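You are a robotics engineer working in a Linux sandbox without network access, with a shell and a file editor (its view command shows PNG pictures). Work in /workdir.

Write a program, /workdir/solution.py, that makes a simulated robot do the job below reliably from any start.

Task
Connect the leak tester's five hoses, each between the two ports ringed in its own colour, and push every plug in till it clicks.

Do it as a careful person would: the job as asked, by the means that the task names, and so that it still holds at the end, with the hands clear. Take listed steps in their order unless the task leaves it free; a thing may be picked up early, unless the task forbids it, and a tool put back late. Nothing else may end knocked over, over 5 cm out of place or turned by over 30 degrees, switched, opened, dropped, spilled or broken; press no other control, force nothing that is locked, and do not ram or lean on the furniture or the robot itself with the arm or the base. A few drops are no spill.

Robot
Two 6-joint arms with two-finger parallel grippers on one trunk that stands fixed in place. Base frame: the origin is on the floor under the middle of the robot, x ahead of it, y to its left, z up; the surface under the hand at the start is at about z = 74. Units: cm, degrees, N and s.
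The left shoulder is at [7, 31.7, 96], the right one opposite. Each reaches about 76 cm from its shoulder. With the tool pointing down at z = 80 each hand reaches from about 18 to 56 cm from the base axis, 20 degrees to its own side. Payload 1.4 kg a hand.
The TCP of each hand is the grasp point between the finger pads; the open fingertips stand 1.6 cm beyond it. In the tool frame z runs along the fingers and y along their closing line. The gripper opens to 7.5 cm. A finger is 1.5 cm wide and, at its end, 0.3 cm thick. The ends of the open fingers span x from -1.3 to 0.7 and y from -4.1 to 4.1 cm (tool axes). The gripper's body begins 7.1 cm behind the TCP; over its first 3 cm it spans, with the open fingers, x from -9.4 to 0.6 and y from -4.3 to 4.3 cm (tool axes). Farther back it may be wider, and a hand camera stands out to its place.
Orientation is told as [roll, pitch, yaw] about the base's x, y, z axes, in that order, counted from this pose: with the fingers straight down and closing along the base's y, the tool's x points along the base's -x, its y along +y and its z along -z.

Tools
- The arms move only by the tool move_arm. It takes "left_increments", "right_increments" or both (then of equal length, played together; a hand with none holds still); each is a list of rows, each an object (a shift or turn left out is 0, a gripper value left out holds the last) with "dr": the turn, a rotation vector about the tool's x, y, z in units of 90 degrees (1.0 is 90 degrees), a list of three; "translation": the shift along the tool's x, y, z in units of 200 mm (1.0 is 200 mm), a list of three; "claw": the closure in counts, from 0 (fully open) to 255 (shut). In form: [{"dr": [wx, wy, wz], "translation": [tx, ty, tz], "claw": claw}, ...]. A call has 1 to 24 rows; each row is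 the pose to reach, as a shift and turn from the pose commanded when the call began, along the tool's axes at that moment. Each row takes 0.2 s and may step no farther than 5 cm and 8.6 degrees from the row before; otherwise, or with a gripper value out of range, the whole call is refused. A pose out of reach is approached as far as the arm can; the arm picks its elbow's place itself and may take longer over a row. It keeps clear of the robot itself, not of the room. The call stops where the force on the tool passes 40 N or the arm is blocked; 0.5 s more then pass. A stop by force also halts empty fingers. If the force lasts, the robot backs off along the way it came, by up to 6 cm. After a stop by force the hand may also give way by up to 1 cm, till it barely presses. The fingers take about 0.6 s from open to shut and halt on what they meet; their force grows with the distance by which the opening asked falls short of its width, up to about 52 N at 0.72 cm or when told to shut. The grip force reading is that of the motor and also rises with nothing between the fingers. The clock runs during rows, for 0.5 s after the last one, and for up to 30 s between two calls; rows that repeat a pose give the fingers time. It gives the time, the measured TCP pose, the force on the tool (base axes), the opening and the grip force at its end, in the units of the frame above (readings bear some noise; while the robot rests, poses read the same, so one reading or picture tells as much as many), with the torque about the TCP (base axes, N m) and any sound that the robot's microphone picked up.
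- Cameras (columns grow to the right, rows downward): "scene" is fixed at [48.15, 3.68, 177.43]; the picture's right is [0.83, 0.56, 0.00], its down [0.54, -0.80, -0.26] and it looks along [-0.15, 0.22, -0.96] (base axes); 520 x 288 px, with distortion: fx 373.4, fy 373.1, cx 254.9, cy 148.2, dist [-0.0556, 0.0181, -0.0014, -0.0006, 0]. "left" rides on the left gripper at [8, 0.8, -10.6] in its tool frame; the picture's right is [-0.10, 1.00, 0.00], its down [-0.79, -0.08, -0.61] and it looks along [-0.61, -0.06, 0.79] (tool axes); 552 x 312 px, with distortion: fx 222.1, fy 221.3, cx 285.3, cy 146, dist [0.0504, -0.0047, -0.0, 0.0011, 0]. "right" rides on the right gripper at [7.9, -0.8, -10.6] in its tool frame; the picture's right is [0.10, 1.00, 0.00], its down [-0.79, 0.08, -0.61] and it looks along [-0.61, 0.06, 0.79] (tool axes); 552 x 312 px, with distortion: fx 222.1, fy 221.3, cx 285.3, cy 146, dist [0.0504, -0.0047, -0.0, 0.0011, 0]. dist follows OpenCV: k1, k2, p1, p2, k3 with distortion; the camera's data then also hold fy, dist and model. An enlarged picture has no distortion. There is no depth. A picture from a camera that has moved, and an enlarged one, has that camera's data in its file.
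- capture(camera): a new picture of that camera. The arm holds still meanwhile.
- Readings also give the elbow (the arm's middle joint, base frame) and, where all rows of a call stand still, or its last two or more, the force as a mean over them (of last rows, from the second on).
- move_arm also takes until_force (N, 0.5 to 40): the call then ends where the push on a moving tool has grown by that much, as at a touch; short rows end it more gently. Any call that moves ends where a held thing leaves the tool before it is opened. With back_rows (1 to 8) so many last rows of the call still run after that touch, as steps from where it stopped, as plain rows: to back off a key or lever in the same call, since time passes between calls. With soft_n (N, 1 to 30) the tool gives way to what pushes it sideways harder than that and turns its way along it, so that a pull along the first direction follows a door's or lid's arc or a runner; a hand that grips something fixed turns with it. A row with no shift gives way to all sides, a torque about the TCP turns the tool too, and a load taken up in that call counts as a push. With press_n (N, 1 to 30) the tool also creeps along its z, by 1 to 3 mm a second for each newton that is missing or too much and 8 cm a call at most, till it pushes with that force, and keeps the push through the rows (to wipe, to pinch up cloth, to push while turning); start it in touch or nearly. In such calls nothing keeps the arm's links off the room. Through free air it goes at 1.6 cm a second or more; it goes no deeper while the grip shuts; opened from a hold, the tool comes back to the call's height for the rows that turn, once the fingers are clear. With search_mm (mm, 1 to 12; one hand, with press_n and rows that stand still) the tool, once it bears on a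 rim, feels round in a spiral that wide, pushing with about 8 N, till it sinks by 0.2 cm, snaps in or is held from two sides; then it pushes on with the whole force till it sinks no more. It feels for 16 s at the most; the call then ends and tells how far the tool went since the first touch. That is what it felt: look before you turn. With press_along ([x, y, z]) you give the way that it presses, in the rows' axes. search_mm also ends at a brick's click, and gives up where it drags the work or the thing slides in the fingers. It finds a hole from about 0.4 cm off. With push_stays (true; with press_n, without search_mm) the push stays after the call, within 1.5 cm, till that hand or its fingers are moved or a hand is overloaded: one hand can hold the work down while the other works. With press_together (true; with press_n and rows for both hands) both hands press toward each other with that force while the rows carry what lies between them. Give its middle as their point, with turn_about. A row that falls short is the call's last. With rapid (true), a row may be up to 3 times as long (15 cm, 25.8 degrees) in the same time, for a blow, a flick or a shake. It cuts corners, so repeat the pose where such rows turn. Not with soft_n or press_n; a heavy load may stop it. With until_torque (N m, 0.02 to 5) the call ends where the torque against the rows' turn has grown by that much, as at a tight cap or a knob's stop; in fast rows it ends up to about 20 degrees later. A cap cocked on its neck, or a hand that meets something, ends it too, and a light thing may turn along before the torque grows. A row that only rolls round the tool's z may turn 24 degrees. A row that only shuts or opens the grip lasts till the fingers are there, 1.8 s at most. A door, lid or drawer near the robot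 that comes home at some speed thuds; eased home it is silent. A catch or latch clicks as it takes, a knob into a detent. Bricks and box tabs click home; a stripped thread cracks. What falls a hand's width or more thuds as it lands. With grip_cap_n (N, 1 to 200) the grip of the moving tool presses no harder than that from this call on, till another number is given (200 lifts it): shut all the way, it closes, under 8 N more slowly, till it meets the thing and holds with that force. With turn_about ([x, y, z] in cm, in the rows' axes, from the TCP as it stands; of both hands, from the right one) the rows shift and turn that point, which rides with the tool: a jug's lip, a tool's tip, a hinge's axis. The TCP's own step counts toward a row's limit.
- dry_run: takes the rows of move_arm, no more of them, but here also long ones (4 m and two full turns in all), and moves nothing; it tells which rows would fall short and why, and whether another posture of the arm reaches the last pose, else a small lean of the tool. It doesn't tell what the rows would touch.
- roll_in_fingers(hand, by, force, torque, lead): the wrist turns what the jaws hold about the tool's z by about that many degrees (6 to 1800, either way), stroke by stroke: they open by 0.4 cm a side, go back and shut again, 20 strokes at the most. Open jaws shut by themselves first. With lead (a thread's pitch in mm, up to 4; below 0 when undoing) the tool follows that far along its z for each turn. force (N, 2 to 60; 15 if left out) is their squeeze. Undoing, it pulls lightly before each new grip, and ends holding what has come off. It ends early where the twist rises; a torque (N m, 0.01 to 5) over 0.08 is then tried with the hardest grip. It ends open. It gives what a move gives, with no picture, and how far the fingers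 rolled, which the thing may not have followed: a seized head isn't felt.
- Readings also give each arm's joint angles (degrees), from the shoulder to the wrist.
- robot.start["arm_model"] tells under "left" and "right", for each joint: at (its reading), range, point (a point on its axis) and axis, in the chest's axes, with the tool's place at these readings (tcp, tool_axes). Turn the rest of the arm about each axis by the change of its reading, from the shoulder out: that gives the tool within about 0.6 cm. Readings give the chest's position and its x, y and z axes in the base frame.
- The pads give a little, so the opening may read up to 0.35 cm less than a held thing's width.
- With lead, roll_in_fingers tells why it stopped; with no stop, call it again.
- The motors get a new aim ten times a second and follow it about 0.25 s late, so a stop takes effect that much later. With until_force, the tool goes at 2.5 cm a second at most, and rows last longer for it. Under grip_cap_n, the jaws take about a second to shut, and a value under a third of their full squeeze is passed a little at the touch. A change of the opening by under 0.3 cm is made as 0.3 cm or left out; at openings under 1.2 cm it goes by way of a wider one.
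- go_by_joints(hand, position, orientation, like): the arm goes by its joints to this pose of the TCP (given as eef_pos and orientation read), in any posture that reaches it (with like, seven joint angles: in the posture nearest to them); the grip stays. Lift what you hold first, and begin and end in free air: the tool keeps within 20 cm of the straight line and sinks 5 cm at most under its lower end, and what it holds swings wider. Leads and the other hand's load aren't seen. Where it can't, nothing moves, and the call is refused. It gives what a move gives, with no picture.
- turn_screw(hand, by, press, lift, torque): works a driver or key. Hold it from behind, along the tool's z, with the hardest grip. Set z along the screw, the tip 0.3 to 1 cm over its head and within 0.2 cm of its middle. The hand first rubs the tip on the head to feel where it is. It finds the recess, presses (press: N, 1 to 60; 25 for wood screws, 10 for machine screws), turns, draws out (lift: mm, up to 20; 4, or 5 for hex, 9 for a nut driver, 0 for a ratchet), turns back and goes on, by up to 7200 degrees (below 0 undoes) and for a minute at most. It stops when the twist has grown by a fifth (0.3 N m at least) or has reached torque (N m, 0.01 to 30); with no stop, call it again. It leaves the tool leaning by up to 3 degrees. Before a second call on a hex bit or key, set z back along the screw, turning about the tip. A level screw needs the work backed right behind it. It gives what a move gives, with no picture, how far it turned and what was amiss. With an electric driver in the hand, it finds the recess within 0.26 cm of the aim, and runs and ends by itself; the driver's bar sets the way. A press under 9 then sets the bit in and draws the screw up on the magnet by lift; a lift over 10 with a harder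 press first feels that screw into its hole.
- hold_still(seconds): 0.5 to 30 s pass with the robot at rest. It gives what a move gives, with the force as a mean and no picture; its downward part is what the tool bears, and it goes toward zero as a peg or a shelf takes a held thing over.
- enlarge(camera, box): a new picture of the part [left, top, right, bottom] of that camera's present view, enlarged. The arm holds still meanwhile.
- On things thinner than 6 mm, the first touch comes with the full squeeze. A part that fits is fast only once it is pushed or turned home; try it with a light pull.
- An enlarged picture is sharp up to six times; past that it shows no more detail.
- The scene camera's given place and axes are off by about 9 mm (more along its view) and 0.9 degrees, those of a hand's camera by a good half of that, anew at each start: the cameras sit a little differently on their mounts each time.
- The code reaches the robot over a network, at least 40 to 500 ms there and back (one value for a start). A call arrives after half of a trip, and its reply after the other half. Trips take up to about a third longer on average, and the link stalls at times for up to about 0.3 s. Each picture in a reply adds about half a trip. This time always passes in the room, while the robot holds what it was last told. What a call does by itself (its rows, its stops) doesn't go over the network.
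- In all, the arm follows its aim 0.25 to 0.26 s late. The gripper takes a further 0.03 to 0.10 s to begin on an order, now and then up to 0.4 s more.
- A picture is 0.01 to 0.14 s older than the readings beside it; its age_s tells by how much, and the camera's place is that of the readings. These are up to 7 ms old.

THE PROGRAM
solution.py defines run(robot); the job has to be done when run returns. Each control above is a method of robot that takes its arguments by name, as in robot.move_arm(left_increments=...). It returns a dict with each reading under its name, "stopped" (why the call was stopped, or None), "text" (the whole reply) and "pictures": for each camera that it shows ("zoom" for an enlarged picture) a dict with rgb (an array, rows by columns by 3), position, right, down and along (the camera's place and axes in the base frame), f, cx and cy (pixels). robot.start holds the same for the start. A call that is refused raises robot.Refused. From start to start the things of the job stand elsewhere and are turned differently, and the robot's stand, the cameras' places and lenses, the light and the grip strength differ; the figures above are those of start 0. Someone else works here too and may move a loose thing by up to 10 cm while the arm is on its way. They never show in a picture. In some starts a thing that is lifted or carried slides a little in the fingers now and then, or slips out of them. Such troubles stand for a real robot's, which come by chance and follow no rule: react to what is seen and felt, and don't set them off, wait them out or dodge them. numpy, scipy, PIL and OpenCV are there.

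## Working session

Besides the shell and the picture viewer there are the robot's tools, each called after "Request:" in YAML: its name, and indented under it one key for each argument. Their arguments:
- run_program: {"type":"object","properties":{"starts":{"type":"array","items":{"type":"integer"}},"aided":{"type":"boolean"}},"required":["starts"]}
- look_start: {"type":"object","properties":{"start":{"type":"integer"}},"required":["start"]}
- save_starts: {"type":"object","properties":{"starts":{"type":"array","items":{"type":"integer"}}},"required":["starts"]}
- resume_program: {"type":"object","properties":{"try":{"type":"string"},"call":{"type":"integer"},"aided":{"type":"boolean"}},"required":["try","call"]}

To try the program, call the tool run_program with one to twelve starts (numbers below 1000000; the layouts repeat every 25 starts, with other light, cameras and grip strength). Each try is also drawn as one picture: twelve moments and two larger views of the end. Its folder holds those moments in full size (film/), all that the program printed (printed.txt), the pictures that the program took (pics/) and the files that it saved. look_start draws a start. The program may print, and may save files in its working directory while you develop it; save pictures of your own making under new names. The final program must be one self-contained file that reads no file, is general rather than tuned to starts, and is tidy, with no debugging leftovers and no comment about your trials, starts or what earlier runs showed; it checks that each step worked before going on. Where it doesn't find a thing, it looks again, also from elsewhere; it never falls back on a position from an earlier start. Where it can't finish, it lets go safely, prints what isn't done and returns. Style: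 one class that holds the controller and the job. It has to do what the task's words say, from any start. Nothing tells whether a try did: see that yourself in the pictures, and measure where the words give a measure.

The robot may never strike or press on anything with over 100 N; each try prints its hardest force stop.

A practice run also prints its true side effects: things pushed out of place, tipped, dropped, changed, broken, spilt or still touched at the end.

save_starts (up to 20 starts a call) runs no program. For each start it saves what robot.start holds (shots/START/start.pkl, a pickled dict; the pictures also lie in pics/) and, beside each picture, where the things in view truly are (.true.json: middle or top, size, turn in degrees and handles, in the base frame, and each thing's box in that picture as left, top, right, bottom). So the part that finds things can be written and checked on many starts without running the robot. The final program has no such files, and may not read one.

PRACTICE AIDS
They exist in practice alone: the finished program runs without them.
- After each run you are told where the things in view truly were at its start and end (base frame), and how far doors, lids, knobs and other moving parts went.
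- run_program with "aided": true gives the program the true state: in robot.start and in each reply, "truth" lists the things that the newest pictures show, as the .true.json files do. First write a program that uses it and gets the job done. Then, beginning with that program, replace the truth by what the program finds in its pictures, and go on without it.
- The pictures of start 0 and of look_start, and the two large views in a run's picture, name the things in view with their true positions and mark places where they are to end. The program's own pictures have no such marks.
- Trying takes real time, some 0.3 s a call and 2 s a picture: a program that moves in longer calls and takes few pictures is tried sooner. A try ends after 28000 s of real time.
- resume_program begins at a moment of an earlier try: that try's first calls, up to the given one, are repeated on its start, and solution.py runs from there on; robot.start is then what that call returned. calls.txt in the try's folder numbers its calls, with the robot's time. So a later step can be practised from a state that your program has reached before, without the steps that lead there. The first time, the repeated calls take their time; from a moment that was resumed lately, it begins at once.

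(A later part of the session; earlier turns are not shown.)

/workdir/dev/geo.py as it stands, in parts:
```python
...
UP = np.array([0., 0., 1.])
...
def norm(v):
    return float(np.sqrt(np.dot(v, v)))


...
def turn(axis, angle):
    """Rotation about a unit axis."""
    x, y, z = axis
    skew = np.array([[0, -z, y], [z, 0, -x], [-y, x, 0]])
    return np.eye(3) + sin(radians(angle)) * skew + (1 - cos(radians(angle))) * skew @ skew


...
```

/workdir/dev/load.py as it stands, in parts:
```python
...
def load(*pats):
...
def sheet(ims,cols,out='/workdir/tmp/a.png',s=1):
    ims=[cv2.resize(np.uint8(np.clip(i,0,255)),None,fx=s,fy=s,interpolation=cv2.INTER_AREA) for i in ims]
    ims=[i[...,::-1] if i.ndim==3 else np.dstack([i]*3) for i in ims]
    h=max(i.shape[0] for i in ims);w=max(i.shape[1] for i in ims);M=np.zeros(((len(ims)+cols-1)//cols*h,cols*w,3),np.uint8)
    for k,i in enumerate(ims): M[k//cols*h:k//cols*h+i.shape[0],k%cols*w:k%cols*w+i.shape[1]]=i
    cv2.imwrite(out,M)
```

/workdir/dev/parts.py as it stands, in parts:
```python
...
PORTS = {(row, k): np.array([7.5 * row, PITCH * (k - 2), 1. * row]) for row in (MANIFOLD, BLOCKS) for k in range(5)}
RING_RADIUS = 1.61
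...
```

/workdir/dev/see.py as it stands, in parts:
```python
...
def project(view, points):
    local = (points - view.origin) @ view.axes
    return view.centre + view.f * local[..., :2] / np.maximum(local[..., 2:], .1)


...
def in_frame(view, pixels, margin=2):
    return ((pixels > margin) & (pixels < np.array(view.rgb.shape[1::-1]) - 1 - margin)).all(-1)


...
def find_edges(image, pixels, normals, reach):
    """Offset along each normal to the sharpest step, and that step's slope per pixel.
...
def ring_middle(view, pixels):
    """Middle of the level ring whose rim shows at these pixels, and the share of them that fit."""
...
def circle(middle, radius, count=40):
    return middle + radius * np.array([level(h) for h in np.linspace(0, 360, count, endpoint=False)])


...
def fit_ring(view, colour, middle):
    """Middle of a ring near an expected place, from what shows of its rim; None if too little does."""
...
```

```bash
cd /workdir; cat dev/see.py dev/plug.py
```

```text
# ---------------------------------------------------------------- pictures

def project(view, points):
    local = (points - view.origin) @ view.axes
    return view.centre + view.f * local[..., :2] / np.maximum(local[..., 2:], .1)


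def rays(view, pixels):
    local = (np.asarray(pixels, float) - view.centre) / view.f
    return np.concatenate([local, np.ones_like(local[..., :1])], -1) @ view.axes.T


def on_plane(view, pixels, height):
    way = rays(view, pixels)
    return view.origin + way * (height - view.origin[2]) / np.minimum(way[..., 2:], -.05)


def sample(image, pixels):
    flat = np.asarray(pixels, np.float32).reshape(-1, pixels.shape[-2], 2)
    values = cv2.remap(image, flat, None, cv2.INTER_LINEAR, borderMode=cv2.BORDER_REPLICATE)
    return values.reshape(pixels.shape[:-1] + image.shape[2:])


def in_frame(view, pixels, margin=2):
    return ((pixels > margin) & (pixels < np.array(view.rgb.shape[1::-1]) - 1 - margin)).all(-1)


def tint(rgb, colour):
    """How strongly each pixel shows a colour; white is told by brightness."""
    r, g, b = np.moveaxis(rgb, -1, 0)
    if colour == 'white':
        return np.minimum(np.minimum(r, g), b) / 255
    excess = {'red': r - np.maximum(g, b), 'yellow': np.minimum(r, g) - b, 'green': g - np.maximum(r, b), 'blue': b - r}
    return excess[colour] / (r + g + b + 30)


def name_colour(rgb):
    hue, saturation, _ = cv2.cvtColor(np.float32([[rgb]]) / 255, cv2.COLOR_RGB2HSV)[0, 0]
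    if saturation < .22:
        return 'white'
    return 'red' if hue < 22 or hue > 330 else 'yellow' if hue < 75 else 'green' if hue < 180 else 'blue'


def find_edges(image, pixels, normals, reach):
    """Offset along each normal to the sharpest step, and that step's slope per pixel.

    In a grey image only steps that fall along the normal count.
    """
    steps = np.arange(-np.ceil(reach) - 1, np.ceil(reach) + 1.1, .5)
    profiles = sample(image, pixels[:, None] + normals[:, None] * steps[:, None])
    slope = 2 * ndimage.gaussian_filter1d(profiles, 1.6, axis=1, order=1, mode='nearest')
    slope = np.linalg.norm(slope, axis=2) if slope.ndim == 3 else np.maximum(-slope, 0)
    best = 1 + np.argmax((slope * np.exp(-.5 * (steps / reach) ** 2))[:, 1:-1], 1)
    before, peak, after = (slope[np.arange(len(best)), best + k] for k in (-1, 0, 1))
    shift = np.clip((after - before) / np.maximum(4 * peak - 2 * (before + after), 1e-6), -1, 1)
    return steps[best] + shift / 2, peak


def spot_rings(rgb):
    """Colour and ellipse of each ring that shows whole."""
    smooth = cv2.GaussianBlur(rgb, (0, 0), .7)
    levels = dict(red=(.13, .08), yellow=(.13, .09, .18), green=(.06, .035), blue=(.13, .08, .18), white=(.55, .45, .65, .35, .75))
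    rings = []
    for colour in COLOURS:
        strength = tint(smooth, colour)
        for least in levels[colour]:
            contours, tree = cv2.findContours(np.uint8(strength > least), cv2.RETR_CCOMP, cv2.CHAIN_APPROX_NONE)
            for k, contour in enumerate(contours):
                if tree[0, k, 3] >= 0 or tree[0, k, 2] < 0 or len(contour) < 16:
                    continue
                area = cv2.contourArea(contour)
                middle, (a, b), angle = cv2.fitEllipse(contour)
                if area < 40 or min(a, b) < .3 * max(a, b) or abs(4 * area / (np.pi * a * b) - 1) > .06:
                    continue
                hole = max(cv2.contourArea(contours[j]) for j in np.flatnonzero(tree[0, :, 3] == k))
                if not .08 < hole / area < .45 or any(norm(np.subtract(middle, other[0])) < 4 for _, other in rings):
                    continue
                inside = cv2.drawContours(np.zeros(strength.shape, np.uint8), [contour], 0, 1, -1) > 0
                if name_colour(np.median(smooth[inside & (strength > least)], 0)) == colour:
                    rings.append((colour, (middle, (a, b), angle)))
    return rings


def ring_middle(view, pixels):
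    """Middle of the level ring whose rim shows at these pixels, and the share of them that fit."""
    way = rays(view, pixels)
    flat = way[:, :2] / -way[:, 2:]
    weight = np.ones(len(flat))
    for _ in range(8):
        fit = np.linalg.lstsq(np.c_[2 * flat, np.ones(len(flat))] * weight[:, None], (flat ** 2).sum(1) * weight, rcond=None)[0]
        radius = np.sqrt(max(fit[2] + fit[:2] @ fit[:2], 1e-9))
        miss = np.abs(np.linalg.norm(flat - fit[:2], axis=1) / radius - 1)
        weight = 1 / (1 + (miss / max(2 * np.median(miss), .005)) ** 2)
    return view.origin + RING_RADIUS / radius * np.r_[fit[:2], -1], np.mean(miss < .04)


def find_rings(view):
    """Colour and middle of each whole ring in a view."""
    found = []
    around = np.linspace(0, 2 * np.pi, 40, endpoint=False)
    for colour, (middle, (a, b), angle) in spot_rings(view.rgb):
        spokes = np.c_[a / 2 * np.cos(around), b / 2 * np.sin(around)] @ turn(UP, angle)[:2, :2].T
        normals = spokes / np.linalg.norm(spokes, axis=1)[:, None]
        offsets, _ = find_edges(view.rgb, middle + spokes, normals, 2)
        rim = middle + spokes + normals * offsets[:, None]
        if rays(view, rim)[:, 2].max() < -.2:
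            place, share = ring_middle(view, rim)
            if share > .6:
                found.append((colour, place))
    return found


def circle(middle, radius, count=40):
    return middle + radius * np.array([level(h) for h in np.linspace(0, 360, count, endpoint=False)])


def fit_tester(rings):
    """Origin, yaw and port colours of the tester, if the rings show enough of it."""
    if len(rings) < 6:
        return None
    places = np.array([place for _, place in rings])
    steps = [b - a for a, b in product(places, places) if abs(b[0] - a[0]) < 3.5 and 5 < b[1] - a[1] < 9]
    if len(steps) < 4:
        return None
    yaw = bearing(np.sum(steps, 0)) - 90
    local = places @ turn(UP, yaw)
    if np.ptp(local[:, 0]) < 5 or np.ptp(local[:, 1]) < 3.5 * PITCH:
        return None
    keys = [(int(x > (local[:, 0].min() + local[:, 0].max()) / 2), round(4 * (y - local[:, 1].min()) / np.ptp(local[:, 1])))
            for x, y, _ in local]
    model = np.array([PORTS[key] for key in keys]) @ turn(UP, yaw).T
    origin = (places - model).mean(0)
    ports = {(key[0], colour): key for key, (colour, _) in zip(keys, rings)}
    if len(set(ports.values())) < len(rings) or np.abs(places - model - origin)[:, :2].max() > 2.5:
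        return None
    return origin, yaw, ports


def fit_ring(view, colour, middle):
    """Middle of a ring near an expected place, from what shows of its rim; None if too little does."""
    scale = view.f / ((middle - view.origin) @ view.axes[:, 2])
    coarse = tint(view.rgb, colour)
    for image, reach, least in ((coarse, .7, .01), (coarse, .3, .01), (view.rgb, .1, 3)):
        pixels = project(view, circle(middle, RING_RADIUS))
        normals = (np.roll(pixels, 1, 0) - np.roll(pixels, -1, 0))[:, ::-1] * [1, -1]
        normals *= np.sign(((pixels - pixels.mean(0)) * normals).sum()) / np.linalg.norm(normals, axis=1)[:, None]
        offsets, slopes = find_edges(image, pixels, normals, reach * scale)
        rim = on_plane(view, pixels + normals * offsets[:, None], middle[2])[(slopes > least) & in_frame(view, pixels), :2]
        if len(rim) < 16:
            return None
        fit = least_squares(lambda x: np.linalg.norm(rim - x, axis=1) - RING_RADIUS, middle[:2], loss='cauchy', f_scale=reach / 4)
        middle = np.r_[fit.x, middle[2]]
    return middle if np.sum(np.abs(fit.fun) < .06) >= 20 else None


def ramp(value, none, full):
    return np.clip((value - none) / (full - none), 0, 1)


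def likeness(view, colour):
    """How surely each pixel of a white-balanced view has a hose's colour, from 0 to 1."""
    hue, saturation, value = cv2.split(cv2.cvtColor(cv2.GaussianBlur(view.rgb, (0, 0), .8) / 255, cv2.COLOR_RGB2HSV))
    if colour == 'white':
        sure = ramp(saturation, .115, .045) * ramp(value / np.median(value), .5, .75)
    else:
        middle, spread = dict(red=(0, 14), yellow=(47, 9), green=(135, 35), blue=(218, 22))[colour]
        sure = ramp(saturation, .22, .48) * ramp(np.abs(wrap(hue - middle)), spread + 8, spread) * ramp(value, .05, .12)
    return np.float32(sure)


def spot_sleeves(view, sure, height):
    """Pixels at the middles of blobs that are about as thick as a plug's sleeve at a height."""
    depth = cv2.distanceTransform(np.uint8(sure > .5), cv2.DIST_L2, cv2.DIST_MASK_PRECISE) - .5
    pixels = np.stack(np.meshgrid(np.arange(sure.shape[1]), np.arange(sure.shape[0])), -1)
    away = (on_plane(view, pixels, height) - view.origin) @ view.axes[:, 2]
    radius = depth * away / view.f
    labels, count = ndimage.label(radius > .64 * SLEEVE_RADIUS)
    spots = []
    for k, box in enumerate(ndimage.find_objects(labels)):
        core = np.where(labels[box] == k + 1, radius[box], 0)
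        extent = np.hypot(*core.shape) * away[box].mean() / view.f
        if .72 * SLEEVE_RADIUS < core.max() < 1.9 * SLEEVE_RADIUS and extent < 9:
            weight = np.maximum(core - .75 * core.max(), 0)[..., None]
            spots.append((pixels[box] * weight).sum((0, 1)) / weight.sum())
    return spots


def outline_axes(view, middles, axes):
    """For each plug: its tip direction, the way to its outline's side and the way that its front end bulges."""
    to_camera = view.origin - middles
    side = np.cross(axes, to_camera)
    side /= np.linalg.norm(side, axis=1)[:, None] + 1e-9
    return np.stack([axes, side, np.cross(side, axes) * -np.sign((axes * to_camera).sum(1))[:, None]], 1)


def score_plugs(view, sure, middles, axes):
    """How well plugs with these sleeve middles and tip directions suit a view: 1.5 at best."""
    frames = outline_axes(view, middles, axes)

    def shown(places):
        return sample(sure, project(view, middles[:, None] + np.array(places, float) @ frames))

    inside = shown([(s, t, 0) for s in (-1.05, -.5, 0, .5, 1.05) for t in (-.5, 0, .5)]
                   + [(s * 1.15, t, s * .3) for s in (-1, 1) for t in (-.42, .42)])
    outside = shown([(s, t, 0) for s in (-1.1, -.4, .4, 1.1) for t in (-.95, .95)]
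                    + [(s * 1.6, t, s * .5) for s in (-1, 1) for t in (-.62, .62)] * 2)
    hose = shown([(s, t, 0) for s in (-2.5, -3, -3.5) for t in (-.25, 0, .25)]).reshape(-1, 3, 3).max(2)
    ahead = shown([(s, 0, .3) for s in (3, 3.5)])
    return inside.mean(1) - outside.mean(1) + .5 * (hose.mean(1) - ahead.mean(1))


def directions(dips, step=10):
    return np.array([level(h) * cos(radians(dip)) - UP * sin(radians(dip)) for dip in dips for h in range(0, 360, step)])


def resting_height(axes):
    """Height of the sleeve's middle over a level floor that the plug touches."""
    down, flat = np.abs(axes[..., 2]), np.hypot(axes[..., 0], axes[..., 1])
    return np.maximum(SLEEVE_MIDDLE * down + NIPPLE_RADIUS * flat, (SLEEVE_MIDDLE - SLEEVE_FRONT) * down + SLEEVE_RADIUS * flat)


def spot_plugs(view, colour, table, dips=(0,)):
    """Score, sleeve middle and tip direction of the plugs that a view seems to show resting on the table."""
    sure = likeness(view, colour)
    axes = np.repeat(directions(dips), 3, 0)
    slides = np.resize([-.3, 0, .3], len(axes))[:, None] * axes
    found = []
    for pixel in spot_sleeves(view, sure, table + 1):
        middles = on_plane(view, pixel, table + resting_height(axes)[:, None]) + slides
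        scores = score_plugs(view, sure, middles, axes)
        best = np.argmax(scores)
        if scores[best] > .85 and in_frame(view, pixel, 6):
            found.append((scores[best], middles[best], axes[best]))
    return sorted(found, key=lambda plug: -plug[0])


def plug_axes(axis):
    """Rows: the tip direction and two directions across it."""
    across = unit(cross(axis, UP if abs(axis[2]) < .8 else level(0)))
    return np.array([axis, across, cross(axis, across)])


def sleeve_outline(view, middle, axis, count=56):
    """Points of the sleeve's outline in the plug's own axes, their pixels and their outward normals."""
    half = SLEEVE_MIDDLE - SLEEVE_FRONT
    around = np.linspace(0, 2 * np.pi, 48, endpoint=False)
    rims = np.concatenate([np.c_[np.full(48, s * (half - inset)), radius * np.cos(around), radius * np.sin(around)]
                           for s in (-1, 1) for inset, radius in ((0, SLEEVE_RADIUS - .1), (.1, SLEEVE_RADIUS))])
    pixels = project(view, middle + rims @ plug_axes(axis))
    hull = cv2.convexHull(np.float32(pixels), returnPoints=False).ravel()
    hull = np.r_[hull, hull[0]]
    edges = np.diff(pixels[hull], axis=0)
    lengths = np.linalg.norm(edges, axis=1) + 1e-9
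    along = np.r_[0, np.cumsum(lengths)]
    stations = (np.arange(count) + .5) / count * along[-1]
    k = np.searchsorted(along, stations) - 1
    local = rims[hull[k]] + (rims[hull[k + 1]] - rims[hull[k]]) * ((stations - along[k]) / lengths[k])[:, None]
    normals = edges[k][:, ::-1] * [1, -1] / lengths[k, None]
    outline = project(view, middle + local @ plug_axes(axis))
    return local, outline, normals * np.sign(((outline - outline.mean(0)) * normals).sum())


def fit_plug(views, images, middle, axis, reaches, prior, play=0.):
    """Fits the sleeve's outline to edges. Gives its middle, its tip direction and the share of the outline found.

    prior(middle, axis) gives further weighted misses; each view may be off by about play cm.
    """
    share = 0.
    for reach in reaches:
        own, marks = plug_axes(axis), []
        for view, image in zip(views, images):
            local, pixels, normals = sleeve_outline(view, middle, axis)
            scale = view.f / ((middle - view.origin) @ view.axes[:, 2])
            offsets, slopes = find_edges(image, pixels, normals, max(reach * scale, 1.5))
            side = own @ unit(cross(axis, view.origin - middle))
            near_end = local[:, 0] * (axis @ (view.origin - middle)) > 0
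            hidden = (np.abs(local @ side) < .45) & (near_end | (image.ndim == 2))
            weight = ramp(slopes, *((.02, .1) if image.ndim == 2 else (2, 8))) * in_frame(view, pixels)
            marks.append((view, local[~hidden], (pixels + normals * offsets[:, None])[~hidden], normals[~hidden], weight[~hidden], scale))

        def posed(x):
            return middle + x[:3], own @ from_vector(x[3] * own[1] + x[4] * own[2]).T

        def gaps(x):
            place, axes = posed(x)
            return [((project(view, place + local @ axes) - edge) * normals).sum(1) / scale + play * normals @ x[5 + 2 * k:7 + 2 * k]
                    for k, (view, local, edge, normals, _, scale) in enumerate(marks)]

        def misses(x):
            place, axes = posed(x)
            fits = [np.arcsinh(gap / noise) * mark[4] for gap, mark in zip(gaps(x), marks)]
            return np.concatenate([np.sign(f) * np.sqrt(2 * np.log1p(f * f / 2)) for f in fits] + [x[5:], prior(place, axes[0])])

        noise = max(reach / 4, .02)
        x = least_squares(misses, np.zeros(5 + 2 * len(views)), x_scale=[.1] * 3 + [3] * 2 + [1] * 2 * len(views), max_nfev=12).x
        share = np.mean([np.mean((np.abs(gap) < .05 + .7 / mark[5]) * (mark[4] > .3)) for gap, mark in zip(gaps(x), marks)])
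        middle, axis = posed(x)[0], posed(x)[1][0]
    return middle, axis, share


def meet(lines):
    """Point nearest to two lines, each a point and a direction, and the gap between them."""
    (a, u), (b, v) = lines
    s, t = np.linalg.lstsq(np.c_[u, -v], b - a, rcond=None)[0]
    return (a + s * u + b + t * v) / 2, norm(a + s * u - b - t * v)


def refine_plug(views, colour, middle, axis, table):
    """Fits a plug that rests on the table or above it."""
    resting = middle[2] < table + resting_height(axis) + .5

    def prior(place, way):
        height = place[2] - table - resting_height(way)
        return [min(height, 0) / .05, resting * height / .15, resting * (abs(axis[2]) < .2) * way[2] / .1]

    return fit_plug(views, [likeness(view, colour) for view in views], middle, axis, (.4, .15), prior, .1)[:2]


def match_plug(views, colour, guess, table):
    """Sleeve middle and tip direction of a plug that two of the views show near a guess, or None."""
    sures = [likeness(view, colour) for view in views]
    lines = [[(view.origin, rays(view, pixel)) for pixel in spot_sleeves(view, sure, guess[2])] for view, sure in zip(views, sures)]
    axes = np.repeat(directions((0, 15, 30, 45, 60, 75, -15)), 3, 0)
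    slides = np.resize([-.3, 0, .3], len(axes))[:, None] * axes
    best = None
    for i, j in combinations(range(len(views)), 2):
        for pair in product(lines[i], lines[j]):
            middle, gap = meet(pair)
            if gap > 1 or not table - .5 < middle[2] < table + 16 or norm(middle - guess) > 14:
                continue
            scores = (score_plugs(views[i], sures[i], middle + slides, axes) + score_plugs(views[j], sures[j], middle + slides, axes)) / 2
            k = np.argmax(scores)
            merit = scores[k] - .02 * norm(middle - guess)
            if scores[k] > .7 and (best is None or merit > best[0]):
                best = merit, [views[i], views[j]], middle + slides[k], axes[k]
    return best and refine_plug(best[1], colour, *best[2:], table)


def lean(axis):
    """Angle of a direction in tool axes from the fingers' own, towards the camera."""
    return degrees(atan2(axis[0], axis[2]))


def fit_held(view, colour):
    """Tip and tip direction of the plug between the fingers, from a view in tool axes; None if it doesn't show."""
    angles, slides, shifts = np.array(list(product(np.radians(np.arange(-75, 85, 3)), np.arange(-.6, 1.1, .12), np.arange(-.6, .7, .2)))).T
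    axes, across = (np.c_[np.sin(angles + a), 0 * angles, np.cos(angles + a)] for a in (0, np.pi / 2))
    middles = PAD + slides[:, None] * axes + shifts[:, None] * across
    sure = likeness(view, colour)
    frames = outline_axes(view, middles, axes)
    half = SLEEVE_MIDDLE - SLEEVE_FRONT
    ends = [(s, radians(a)) for s, angles in ((1, range(-75, 76, 15)), (-1, (-75, -60, -45, 45, 60, 75))) for a in angles]
    inner, outer = (np.array([(s * (half + more), (SLEEVE_RADIUS + more) * sin(a), s * (SLEEVE_RADIUS + more) * cos(a)) for s, a in ends]
                             + [(s, t * (SLEEVE_RADIUS + more), 0) for s in (-1, -.3, .4, 1) for t in (-1, 1)]) for more in (-.14, .08))
    inner, outer = (project(view, middles[:, None] + places @ frames) for places in (inner, outer))
    contrast = ramp(np.linalg.norm(sample(view.rgb, inner) - sample(view.rgb, outer), axis=2), 5, 50)
    scores = (contrast * (.3 + .7 * sample(sure, inner))).mean(1)
    best = np.argmax(scores)

    def prior(place, way):
        return [place[1] / .15, way[1] / .02, norm(cross(place - PAD, way)) / .4]

    middle, axis, share = fit_plug([view], [view.rgb], middles[best], axes[best], (.16, .07), prior)
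    say('held', colour, 'score', scores[best].round(2), 'share', round(share, 2), 'tip', middle + SLEEVE_MIDDLE * axis, 'lean', round(lean(axis), 1), 'coarse', round(lean(axes[best])), slides[best].round(2), shifts[best].round(2))  #dbg
    return (middle + SLEEVE_MIDDLE * axis, axis) if scores[best] > .4 and share > .45 and norm(middle - PAD) < 1.4 else None
```

```bash
cd /workdir; cat dev/dbg.py dev/x4.py dev/load.py dev/p.py dev/l.sh dev/mk.sh tmp/t4.py; ls; ls -d */028* 2>/dev/null
```

```text
import pickle, traceback, os, time
T0e = os.times().elapsed
np.set_printoptions(precision=2, suppress=True, linewidth=200)
LOG = open('log.txt', 'w')
SIDE = False
def say(*a): print(*a, file=LOG, flush=True)
class Counted:
    def __init__(s, robot, n=0): s.robot, s.n, s.start, s.Refused = robot, n, robot.start, robot.Refused
    def __getattr__(s, name):
        f = getattr(s.robot, name)
        def call(**k):
            s.n += 1
            return f(**k)
        return call
def _trace(self, tag):
    r = self.reply; heard = [l for l in r['text'].split('\n') if not l.startswith(('left', 'right', 'chest', 'clock', 'truth', 'stopped', 'stops so'))]
    pad = self.p + self.R @ PAD
    say('  .', self.robot.n, 't', r['clock'], 'w', round(os.times().elapsed - T0e), 'pad', self.tester_local(pad) if self.tester else pad, 'lag', (self.read_pose(r)[0] - self.command[0]).round(1), 'F', r[self.side + '_ft_force'], 'op', self.opening, 'q', self.q.round(0), r['stopped'] or '', *heard)
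def _seen(self, r):
    self.truth = r.get('truth', [])
    say('  . pic', self.robot.n)
def _keep(self, tag, view, **more):
    d = dict(tag=tag, rgb=np.uint8(np.clip(view.rgb, 0, 255)), f=view.f, centre=view.centre, origin=view.origin, axes=view.axes, p=self.p, R=self.R, opening=self.opening,
             tester=self.tester, table=self.table, seated=set(self.seated), truth=getattr(self, 'truth', []), n=self.robot.n, **more)
    pickle.dump(d, open('data.pkl', 'ab'))
def _side(self, P, w=45):
    if not SIDE: return
    c = self.scene; u, v = (lambda l: np.array([c['cx'], c['cy']]) + c['f'] * l[:2] / l[2])(np.array([c['right'], c['down'], c['along']]) @ (P - c['position']))
    u, v = np.clip(u, w, 520 - w), np.clip(v, w * .56, 288 - w * .56)
    self.robot.enlarge(camera='scene', box=[int(u - w), int(v - w * .56), int(u + w), int(v + w * .56)]); say('  . side', self.robot.n)
def _mark(self):
    say('== mark', self.robot.n, sorted(self.seated))
    pickle.dump({k: v for k, v in self.__dict__.items() if k != 'robot'}, open('state_%d.pkl' % self.robot.n, 'wb'))
HoseJob.trace, HoseJob.seen, HoseJob.keep, HoseJob.side_view, HoseJob.mark = _trace, _seen, _keep, _side, _mark
def begin(robot, resume=None):
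    j = HoseJob(Counted(robot))
    if resume:
        j.__dict__.update(pickle.load(open('/workdir/runs/%s/state_%d.pkl' % resume, 'rb'))); j.robot.n = resume[1]
    else:
        j.scene = {k: np.array(v) for k, v in robot.start['pictures']['scene'].items() if k in ('cx', 'cy', 'f', 'right', 'down', 'along', 'position')}
    return j
def run(robot):
    global SIDE
    j = begin(robot)
    SIDE = j.scene['along'][2] > -.75
    try:
        j.find_tester(); j.calibrate(); j.check_tester(); j.mark()
        if j.shortfall().max() > .4:
            j.make_room()
        else:
            for k in range(2):
                j.mark(); j.connect_next()
        j.mark()
    except Exception: say(traceback.format_exc())
import sys,glob,json,pickle,re,os,time
exec(''.join(open('/workdir/dev/'+f).read() for f in ('geo.py','parts.py','see.py','plug.py') if os.path.exists('/workdir/dev/'+f)))
np.set_printoptions(precision=2,suppress=True,linewidth=170)
def load(*pats):
    out=[]
    for pat in pats:
      for d in sorted(glob.glob('/workdir/runs/'+pat+'/data.pkl')):
        f=open(d,'rb')
        while True:
            try: v=SimpleNamespace(**pickle.load(f))
            except EOFError: break
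            v.rgb=np.float32(v.rgb);v.run=d.split('/')[-2];out.append(v)
    return out
def sheet(ims,cols,out='/workdir/tmp/a.png',s=1):
    ims=[cv2.resize(np.uint8(np.clip(i,0,255)),None,fx=s,fy=s,interpolation=cv2.INTER_AREA) for i in ims]
    ims=[i[...,::-1] if i.ndim==3 else np.dstack([i]*3) for i in ims]
    h=max(i.shape[0] for i in ims);w=max(i.shape[1] for i in ims);M=np.zeros(((len(ims)+cols-1)//cols*h,cols*w,3),np.uint8)
    for k,i in enumerate(ims): M[k//cols*h:k//cols*h+i.shape[0],k%cols*w:k%cols*w+i.shape[1]]=i
    cv2.imwrite(out,M)
# usage: p.py run cols scale calls...   (a-b = range; montage of the pictures of these calls)
import sys,glob,re,cv2,numpy as np
run=glob.glob('/workdir/runs/'+sys.argv[1]+'*')[0];cols,s=int(sys.argv[2]),float(sys.argv[3])
ns=[int(m) for m in re.findall(r'\. (?:side|pic) (\d+)',open(run+'/log.txt').read())]
fs=sorted(glob.glob(run+'/pics/*zoom.png'),key=lambda f:int(f.split('/')[-1].split('_')[0]))
if len(fs)!=len(ns): print('count',len(fs),len(ns))
want=set()
for a in sys.argv[4:]:
    a=[int(v) for v in a.split('-')];want|=set(range(a[0],a[-1]+1))
ims=[]
for n,f in zip(ns,fs):
    if n in want:
        im=cv2.resize(cv2.imread(f),None,fx=s,fy=s,interpolation=cv2.INTER_AREA);cv2.putText(im,str(n),(3,14),0,0.5,(255,0,255),1,cv2.LINE_AA);ims.append(im)
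h=max(i.shape[0] for i in ims);w=max(i.shape[1] for i in ims);M=np.zeros(((len(ims)+cols-1)//cols*h,cols*w,3),np.uint8)
for k,im in enumerate(ims): M[k//cols*h:k//cols*h+im.shape[0],k%cols*w:k%cols*w+im.shape[1]]=im
cv2.imwrite('/workdir/tmp/a.png',M)
# compact log: l.sh run [from-pattern]
for d in /workdir/runs/$1*; do echo "#### $(basename $d) $(grep '^  \. [0-9]' $d/log.txt | tail -1 | cut -d' ' -f4-8)"; sed -n "/${2:-calibrated}/,\$p" $d/log.txt | grep -v -E "^  \. (side|pic)|^spotted|^  File|^    " | awk '/^  \. [0-9]/{n=$2; if ($0 ~ /stopped|heard|short/) {sub(/.*\] /,""); print n, $0}; next} {print n, $0}' | cut -c1-${W:-150}; done
cd /workdir/dev; cat geo.py parts.py see.py $( [ -f plug.py ] && echo plug.py ) core.py $( [ -f job.py ] && echo job.py ) dbg.py $1 > ../solution.py; python3 -m py_compile ../solution.py
exec(open('/workdir/dev/load.py').read())
say=print
D=[v for v in load('028_start2','028_start3') if v.tag=='held']
ims=[]
for v in D[:4]+D[7:9]:
    t=SimpleNamespace(rgb=v.rgb,f=v.f,centre=v.centre,origin=v.tool[0],axes=v.tool[1])
    print(v.run,v.n,'f',v.f,'origin',t.origin)
    r=fit_held(t,v.colour)
    T=[x for x in v.truth if x['name']==v.colour+' plug'];T=min(T,key=lambda x:norm(x['centre']-v.p));print('   truth',T['centre'],T.get('tilt'),'hand tilt',round(degrees(acos(-v.R[2,2])),1),'tcp',v.p)
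    im=cv2.resize(v.rgb[60:260,176:376],None,fx=2.5,fy=2.5,interpolation=cv2.INTER_CUBIC)
    a=v.held[1];m=v.held[0]-SLEEVE_MIDDLE*a
    cv2.polylines(im,[np.int32(((sleeve_outline(t,m,a)[1]-[176,60]+.5)*2.5-.5)*16)],True,(255,0,255),1,cv2.LINE_AA,4)
    ims.append(im)
sheet(ims,3)
__pycache__
dev
pics
runs
shots
solution.py
start0
tmp
runs/028_start10
runs/028_start2
runs/028_start24
runs/028_start3
```

```bash
cd /workdir; python3 tmp/t4.py; sh dev/l.sh 028_start2/ | head -80
```

```text
028_start2 49 f 465.7 origin [  8.23   0.65 -10.86]
held blue score 0.98 share 0.92 tip [ 1.33 -0.03  2.51] lean 71.0 coarse 84 -0.48 -0.6
   truth [50.9, 21.5, 100.0] 46 hand tilt 19.7 tcp [ 49.7   20.46 100.88]
028_start2 58 f 529.1 origin [  8.23   0.65 -10.86]
held blue score 0.99 share 0.98 tip [ 0.24 -0.02  4.09] lean 36.2 coarse 18 0.12 -0.4
   truth [33.5, 21.5, 84.6] 23 hand tilt 5.8 tcp [31.57 20.75 85.78]
028_start2 67 f 529.1 origin [  8.23   0.65 -10.86]
held blue score 0.98 share 0.96 tip [ 0.28 -0.02  4.02] lean 36.2 coarse 39 0.0 -0.6
   truth [33.9, 21.5, 85.2] 22 hand tilt 7.2 tcp [31.93 20.71 86.4 ]
028_start2 77 f 543.5 origin [  8.23   0.65 -10.86]
held blue score 0.98 share 0.98 tip [-0.19 -0.03  4.23] lean 27.6 coarse 6 -0.12 -0.2
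   truth [33.7, 21.5, 85.4] 17 hand tilt 6.2 tcp [31.68 20.73 86.47]
028_start3 49 f 493.9 origin [  8.31   0.95 -11.91]
held blue score 0.97 share 0.9 tip [ 1.27 -0.02  2.69] lean 68.1 coarse 81 -0.36 -0.6
   truth [48.6, 21.7, 100.2] 45 hand tilt 20.0 tcp [ 49.16  21.97 100.76]
028_start3 59 f 559.4 origin [  8.31   0.95 -11.91]
held blue score 0.94 share 0.96 tip [ 0.32 -0.03  4.18] lean 36.4 coarse 18 0.24 -0.4
   truth [30.9, 23.6, 84.9] 20 hand tilt 6.4 tcp [31.12 23.9  85.74]
#### calls.txt 
#### data.pkl 
#### film 
#### film.png 
#### log.txt 
#### pics 
#### printed.txt 
#### solution.py 
#### state_31.pkl grep: /workdir/runs/028_start2/calls.txt/log.txt: Not a directory
sed: can't read /workdir/runs/028_start2/calls.txt/log.txt: Not a directory
grep: /workdir/runs/028_start2/data.pkl/log.txt: Not a directory
sed: can't read /workdir/runs/028_start2/data.pkl/log.txt: Not a directory
grep: /workdir/runs/028_start2/film/log.txt: No such file or directory
sed: can't read /workdir/runs/028_start2/film/log.txt: No such file or directory
grep: /workdir/runs/028_start2/film.png/log.txt: Not a directory
sed: can't read /workdir/runs/028_start2/film.png/log.txt: Not a directory
grep: /workdir/runs/028_start2/log.txt/log.txt: Not a directory
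sed: can't read /workdir/runs/028_start2/log.txt/log.txt: Not a directory
grep: /workdir/runs/028_start2/pics/log.txt: No such file or directory
sed: can't read /workdir/runs/028_start2/pics/log.txt: No such file or directory
grep: /workdir/runs/028_start2/printed.txt/log.txt: Not a directory
sed: can't read /workdir/runs/028_start2/printed.txt/log.txt: Not a directory
grep: /workdir/runs/028_start2/solution.py/log.txt: Not a directory
sed: can't read /workdir/runs/028_start2/solution.py/log.txt: Not a directory
grep: /workdir/runs/028_start2/state_31.pkl/log.txt: Not a directory
sed: can't read /workdir/runs/028_start2/state_31.pkl/log.txt: Not a directory
```

View /workdir/tmp/a.png

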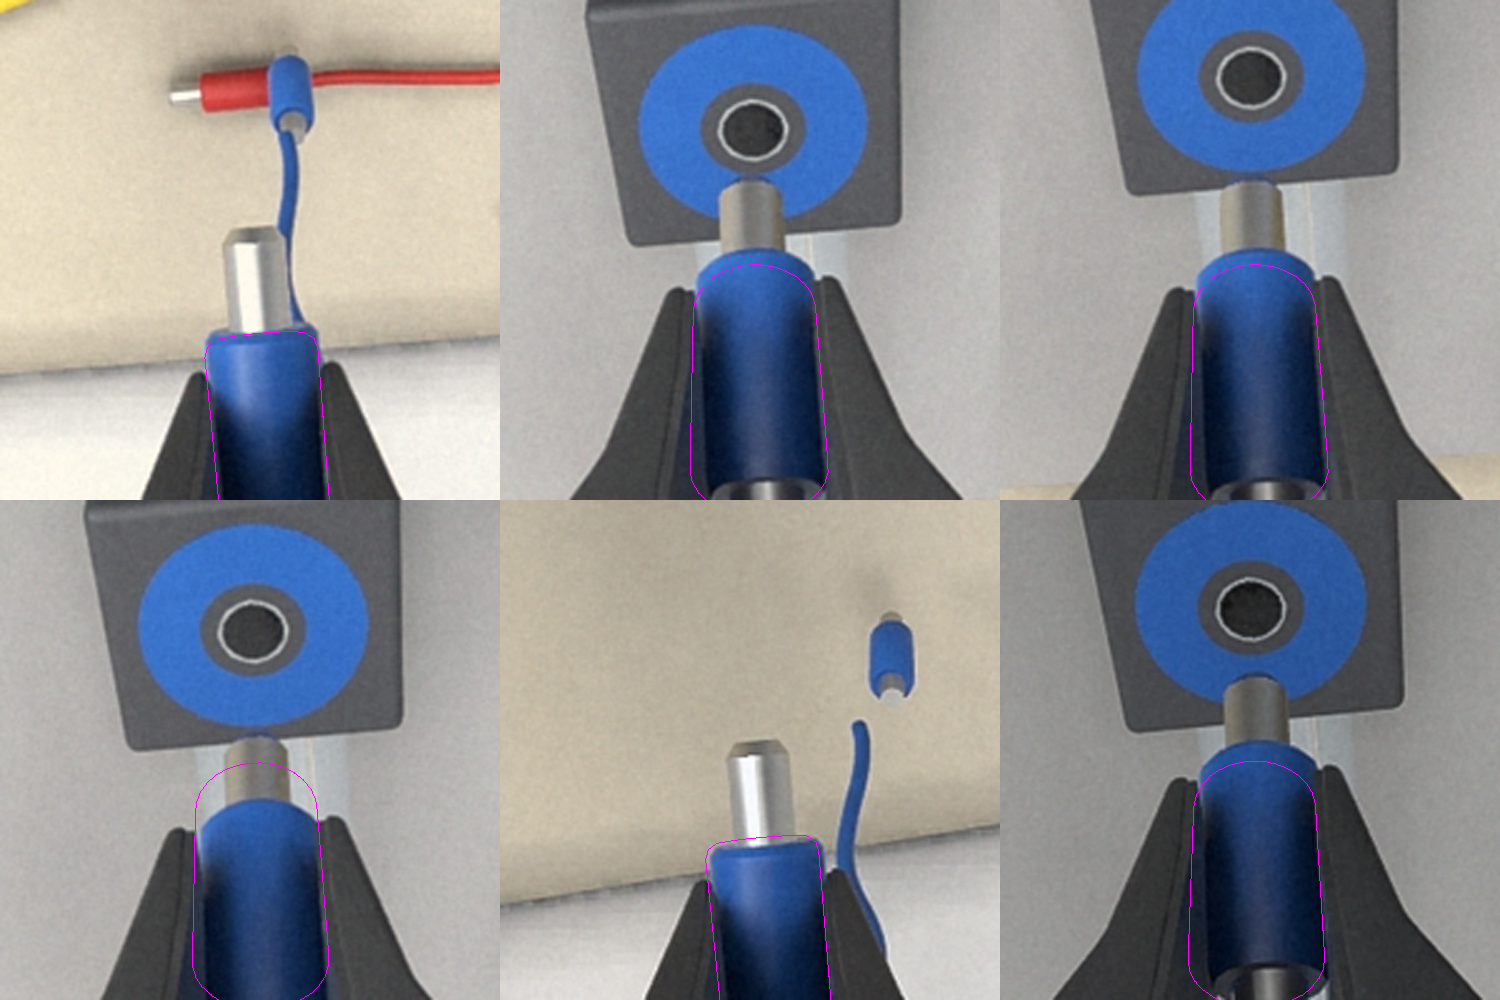

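```bash
cd /workdir; grep -l search_mm runs/*/solution.py; cat > tmp/t5.py <<'E'
exec(open('/workdir/dev/load.py').read())
D=[v for v in load('027*','028*') if v.tag=='held']
print([(v.run,v.n,v.colour) for v in D])
ims=[]
for v in D[:12]:
    im=cv2.resize(v.rgb[100:312,216:336],None,fx=2.1,fy=2.1,interpolation=cv2.INTER_CUBIC)
    ims.append(255*(np.clip(im,0,255)/255)**.65)
sheet(ims,6)
E
python3 tmp/t5.py; W=170 sh dev/l.sh 028_start2 mark | head -70
```

```text
runs/010_start2/solution.py
[('028_start2', 49, 'blue'), ('028_start2', 58, 'blue'), ('028_start2', 67, 'blue'), ('028_start2', 77, 'blue'), ('028_start2', 93, 'blue'), ('028_start2', 105, 'blue'), ('028_start2', 117, 'blue'), ('028_start3', 49, 'blue'), ('028_start3', 59, 'blue'), ('028_start3', 69, 'blue'), ('028_start3', 78, 'blue'), ('028_start3', 88, 'blue'), ('028_start3', 103, 'blue'), ('028_start3', 113, 'blue')]
#### 028_start2 130 t 179.3 w 647
 == mark 31 []
 == mark 31 []
38 measured blue [24.78 -6.28 -3.98] [-0.07 -1.   -0.  ]
40 hover 1.5 [-0.45 -0.    0.  ] shift [-0.4   0.11  0.  ]
43 grasp at [0.02 0.04 0.37] dz -0.32565836394988423
44 picked 1.33 [1.86 0.   2.01] 65
47 held blue score 0.98 share 0.92 tip [ 1.34 -0.03  2.5 ] lean 71.0 coarse 84 -0.48 -0.6
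53 pivot 1 49 3.2 short 0.1 dz 0.27
57 held blue score 0.99 share 0.98 tip [ 0.23 -0.02  4.09] lean 36.2 coarse 18 0.12 -0.4
57 ring [0.11 0.02 0.  ]
61 aimed [ 0.09 -0.01  0.47]
62 push 3 [ 0.18 -0.07  0.21] False
63 push 8 [0.17 0.04 0.14] False
64 push 15 [ 0.12 -0.06  0.06] False
66 held blue score 0.98 share 0.96 tip [ 0.28 -0.02  4.02] lean 36.2 coarse 39 0.0 -0.6
66 ring [ 0.17 -0.01  0.  ]
72 pivot 1 45 3.2 short 0.19 dz -0.07
76 held blue score 0.97 share 0.98 tip [-0.19 -0.03  4.24] lean 27.6 coarse 6 -0.12 -0.2
76 ring [0.14 0.01 0.  ]
84 aimed [-0.22  0.1   0.23]
85 push 3 [-0.3   0.23 -0.42] False
86 push 8 [-0.35  0.1  -0.48] False
87 push 15 [-0.34  0.21 -0.54] False
88 push 22 [-0.38  0.21 -0.62] False
89 push 28 [-0.51  0.14 -0.69] False
90 push 34 [-0.82  0.33 -1.08] False
92 held blue score 0.97 share 0.98 tip [-0.18 -0.03  4.23] lean 27.8 coarse 6 -0.12 -0.2
92 ring [0.23 0.13 0.  ]
96 aimed [-0.01 -0.07  0.43]
97 push 3 [-0.48  0.21 -0.45] False
98 push 8 [-0.49  0.22 -0.49] False
99 push 15 [-0.52  0.11 -0.56] False
100 push 22 [-0.56  0.18 -0.63] False
101 push 28 [-0.57  0.18 -0.66] False
102 push 34 [-0.94  0.23 -1.02] False
104 held blue score 0.97 share 1.0 tip [-0.17 -0.03  4.23] lean 28.0 coarse 9 -0.12 -0.2
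104 ring [0.15 0.02 0.  ]
108 aimed [-0.03 -0.04  0.37]
109 push 3 [-0.36  0.24 -0.45] False
110 push 8 [-0.39  0.17 -0.51] False
111 push 15 [-0.44  0.16 -0.58] False
112 push 22 [-0.44  0.15 -0.64] False
113 push 28 [-0.48  0.17 -0.7 ] False
114 push 34 [-0.84  0.33 -1.12] False
116 held blue score 0.97 share 0.98 tip [-0.3  -0.04  4.33] lean 25.0 coarse 9 -0.12 -0.2
116 ring [0.18 0.13 0.  ]
123 aimed [-0.06 -0.05  0.42]
124 push 3 [-0.42  0.19 -0.44] False
125 push 8 [-0.46  0.13 -0.49] False
126 push 15 [-0.49  0.15 -0.57] False
127 push 22 [-0.52  0.21 -0.61] False
128 push 28 [-0.7   0.17 -0.78] False
129 push 34 [-0.94  0.35 -1.1 ] False
130 Traceback (most recent call last):
130 RuntimeError: the blue plug did not click
130 
#### 028_start24 30 t 43.8 w 96
 RuntimeError: the ports are not in sight
 
```

View /workdir/tmp/a.png

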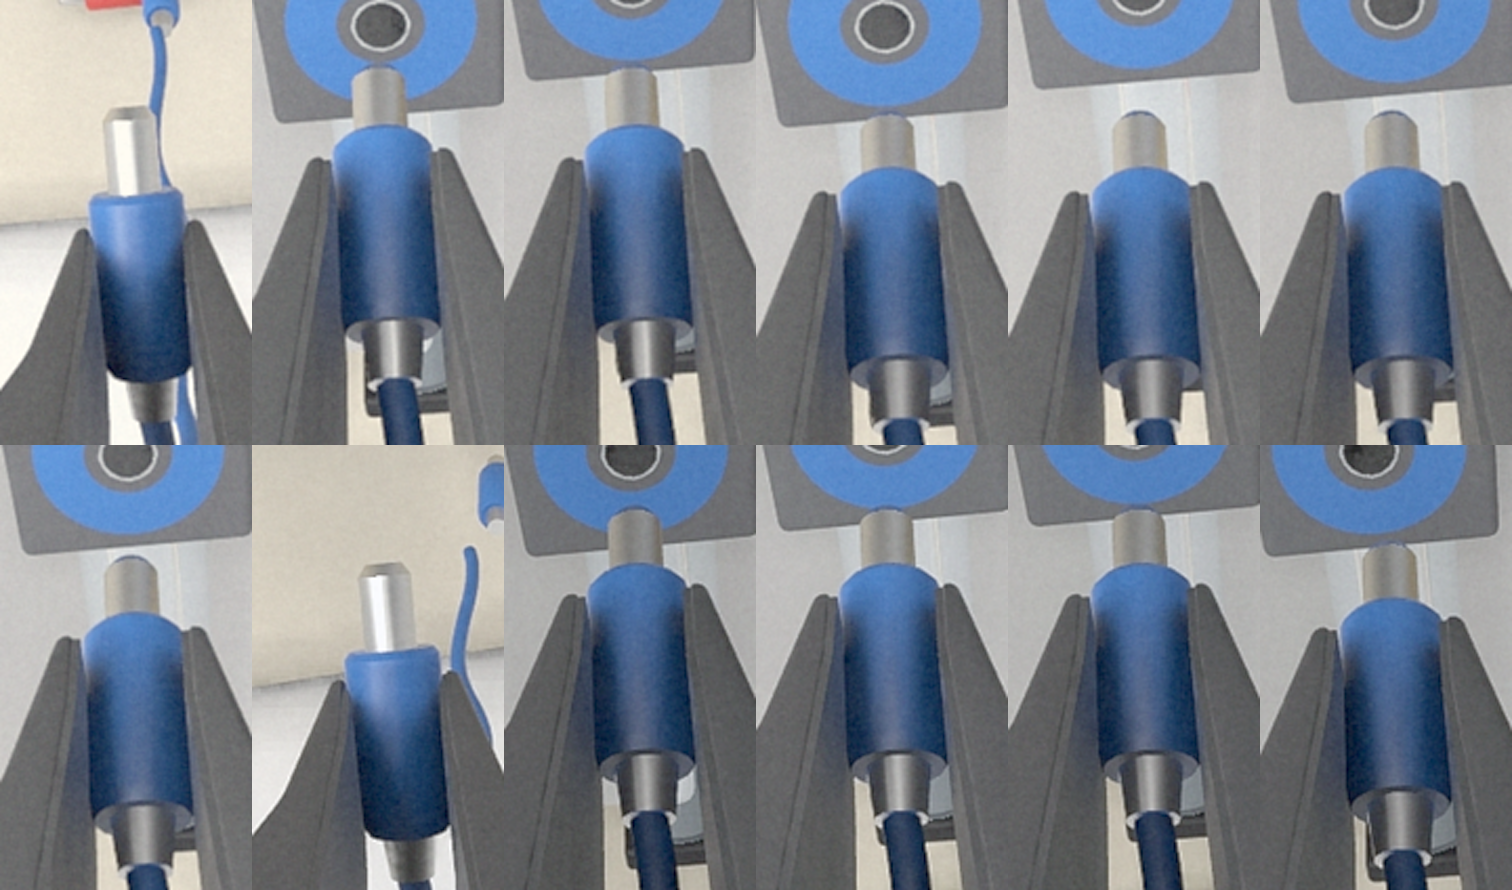

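```bash
cd /workdir; cat > tmp/t6.py <<'E'
exec(open('/workdir/dev/load.py').read())
say=lambda *a:None
D=[v for v in load('028*') if v.tag=='held']
def ring3(view,colour,middle):
    scale = view.f / ((middle - view.origin) @ view.axes[:, 2])
    for reach in (.15,.08):
        pixels = project(view, circle(middle, RING_RADIUS,60))
        normals = (np.roll(pixels, 1, 0) - np.roll(pixels, -1, 0))[:, ::-1] * [1, -1]
        normals *= np.sign(((pixels - pixels.mean(0)) * normals).sum()) / np.linalg.norm(normals, axis=1)[:, None]
        off,sl=find_edges(view.rgb,pixels,normals,reach*scale)
        middle,share=ring_middle(view,(pixels+normals*off[:,None])[(sl>3)&in_frame(view,pixels)])
    return middle,share
for v in D:
    if v.n==49: continue
    o,yaw=v.tester
    ports=[o+turn(UP,yaw)@PORTS[k] for k in PORTS]
    port=min(ports,key=lambda p:norm((p-v.p)[:2]))
    m=fit_ring(v,v.colour,port)
    m3,sh=ring3(v,v.colour,m)
    T=[x for x in v.truth if x['name']==v.colour+' plug'];T=min(T,key=lambda x:norm(x['centre']-v.p))
    print(v.run,v.n,'ring',m-port,'free',m3-port,round(sh,2),'stale tip',v.held[0],'ring in tool',(m3-v.p)@v.R,T['centre'],T.get('tilt'))
print(D[1].truth)
E
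python3 tmp/t6.py | cut -c1-2500
```

```text
028_start2 58 ring [0.11 0.02 0.  ] free [ 0.19  0.02 -0.14] 0.98 stale tip [-0.05  0.    3.02] ring in tool [-0.16  0.02  6.27] [33.5, 21.5, 84.6] 23
028_start2 67 ring [ 0.17 -0.01  0.  ] free [ 0.23 -0.01 -0.09] 1.0 stale tip [-0.05  0.    3.02] ring in tool [0.39 0.05 6.8 ] [33.9, 21.5, 85.2] 22
028_start2 77 ring [0.14 0.01 0.  ] free [ 0.22  0.   -0.13] 1.0 stale tip [0.04 0.   3.76] ring in tool [0.05 0.01 6.94] [33.7, 21.5, 85.4] 17
028_start2 93 ring [0.23 0.13 0.  ] free [ 0.3   0.13 -0.11] 1.0 stale tip [0.04 0.   3.76] ring in tool [0.5  0.09 7.44] [34.0, 21.5, 85.9] 16
028_start2 105 ring [0.15 0.02 0.  ] free [ 0.22  0.01 -0.12] 1.0 stale tip [0.04 0.   3.76] ring in tool [0.35 0.13 7.19] [33.9, 21.4, 85.6] 16
028_start2 117 ring [0.18 0.13 0.  ] free [ 0.27  0.12 -0.16] 1.0 stale tip [0.04 0.   3.76] ring in tool [0.24 0.01 7.18] [33.8, 21.5, 85.6] 16
028_start3 59 ring [-0.09 -0.07  0.  ] free [-0.   -0.1  -0.17] 1.0 stale tip [-0.05  0.    3.07] ring in tool [ 0.18 -0.04  6.44] [30.9, 23.6, 84.9] 20
028_start3 69 ring [-0.07 -0.05  0.  ] free [ 0.01 -0.07 -0.14] 1.0 stale tip [-0.05  0.    3.07] ring in tool [0.5  0.02 6.73] [31.1, 23.5, 85.2] 19
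028_start3 78 ring [-0.05  0.01  0.  ] free [ 0.04 -0.01 -0.17] 1.0 stale tip [-0.05  0.    3.07] ring in tool [0.63 0.   6.66] [31.2, 23.5, 85.2] 19
028_start3 88 ring [-0.02 -0.08  0.  ] free [ 0.05 -0.1  -0.14] 1.0 stale tip [0.05 0.   3.86] ring in tool [ 0.37 -0.28  7.28] [31.1, 23.8, 85.8] 19
028_start3 103 ring [-0.07 -0.06  0.  ] free [ 0.01 -0.08 -0.16] 1.0 stale tip [0.08 0.   4.1 ] ring in tool [ 0.28 -0.24  7.4 ] [31.0, 23.8, 86.0] 20
028_start3 113 ring [-0.07 -0.08  0.  ] free [ 0.02 -0.11 -0.16] 1.0 stale tip [0.04 0.   3.75] ring in tool [ 0.14 -0.21  7.13] [31.0, 23.8, 85.7] 18
[{'name': 'blue hose', 'centre': [45.9, 22.3, 85.3], 'corners': [[56.8, 23.5, 77.3], [34.4, 21.5, 86.7], [34.4, 21.5, 86.7], [56.8, 23.5, 77.3]], 'top_z': 89.5}, {'name': 'blue plug', 'centre': [58.4, 23.9, 75.8], 'size': [1.4, 1.4, 4.6], 'yaw': 166.0, 'tilt': 47, 'foot_top_z': [73.5, 78.0]}, {'name': 'blue plug', 'centre': [33.5, 21.5, 84.6], 'size': [1.4, 1.4, 4.6], 'yaw': -168.0, 'tilt': 23, 'foot_top_z': [82.2, 87.0]}, {'name': 'red hose', 'centre': [68.3, 36.2, 74.5], 'corners': [[69.6, 50.1, 74.7], [67.0, 22.2, 74.7], [67.0, 22.2, 74.7], [69.6, 50.1, 74.7]], 'top_z': 74.8}, {'name': 'red plug', 'centre': [69.9, 52.4, 74.7], 'size': [1.4, 1.4, 4.6], 'yaw': -8.0, 'tilt': 90, 'foot_top_z': [73.8, 75.7]}, {'name': 'red plug', 'centre': [66.9, 19.9, 74.7], 'size': [1.4, 1.4, 4.6], 'yaw': 178.0, 'tilt': 90, 'foot_top_z': [73.8, 75.6]}, {'name': 'white hose', 'centre': [67.8, 47.9, 74.4], 'corners': [[62.7, 61.0, 74.7], [62.7, 61.0, 74.7], [72.8, 34.9, 74.7], [72.8, 34.9, 74.7]], 'top_z': 74.7}, {'name': 'white plug', 'centre': [62.0, 63.1, 74.7], 'size': [1.4, 1.4, 4.6], 'yaw': -164.0, 'tilt': 90, 'foot_top_z': [74.0, 75.4]}, {'name': 'white plug', 'centre': [73.6, 32.7, 74.7], 'size':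 [1.4, 1.4, 4.6], 'yaw': 20.0, 'tilt': 90, 'foot_top_z': [74.0, 75.4]}, {'name': 'green hose', 'centre': [57.2, 23.4, 74.4], 'corners': [[54.8, 37.2, 74.7], [54.8, 37.2, 74.7], [61.1, 10.0, 74.7], [61.1, 10.0, 74.7]], 'top_z': 74.7}, {'name': 'green plug', 'centre': [54.6, 39.4, 74.7], 'size': [1.4, 1.4, 4.6], 'yaw': 5.0, 'tilt': 90, 'foot_top_z': [74.0, 75.4]}, {'name': 'green plug', 'centre': [61.9, 7.8, 74.7], 'size': [1.4, 1.4, 4.6], 'yaw': -160.0, 'tilt': 90, 'foot_top_z': [74.0, 75.4]}, {'name': 'yellow hose', 'centre': [61.7, 14.8, 74.4], 'corners': [[57.3, 28.1, 74.7], [57.3, 28.1, 74.7], [66.8, 1.7, 74.7], [66.8, 1.7, 74.7]], 'top_z': 74.7}, {'name': 'yellow plug', 'centre': [56.8, 30.3, 74.7], 'size': [1.4, 1.4, 4.6], 'yaw': -166.0, 'tilt': 90, 'foot_top_z': [73.7, 75.7]}, {'name': 'yellow plug', 'centre': [67.6, -0.4, 74.7], 'size': [1.4, 1.4, 4.6], 'yaw': 20.0, 'tilt': 90, 'foot_top_z': [73.7, 75.7]}, {'name': 'leak tester', 'centre': [35.2, 33.7, 76.8], 'size': [40.0, 23.6, 5.6], 'yaw': -90.0, 'tilt': 0, 'foot_top_z': [74.0, 79.6]}]
```

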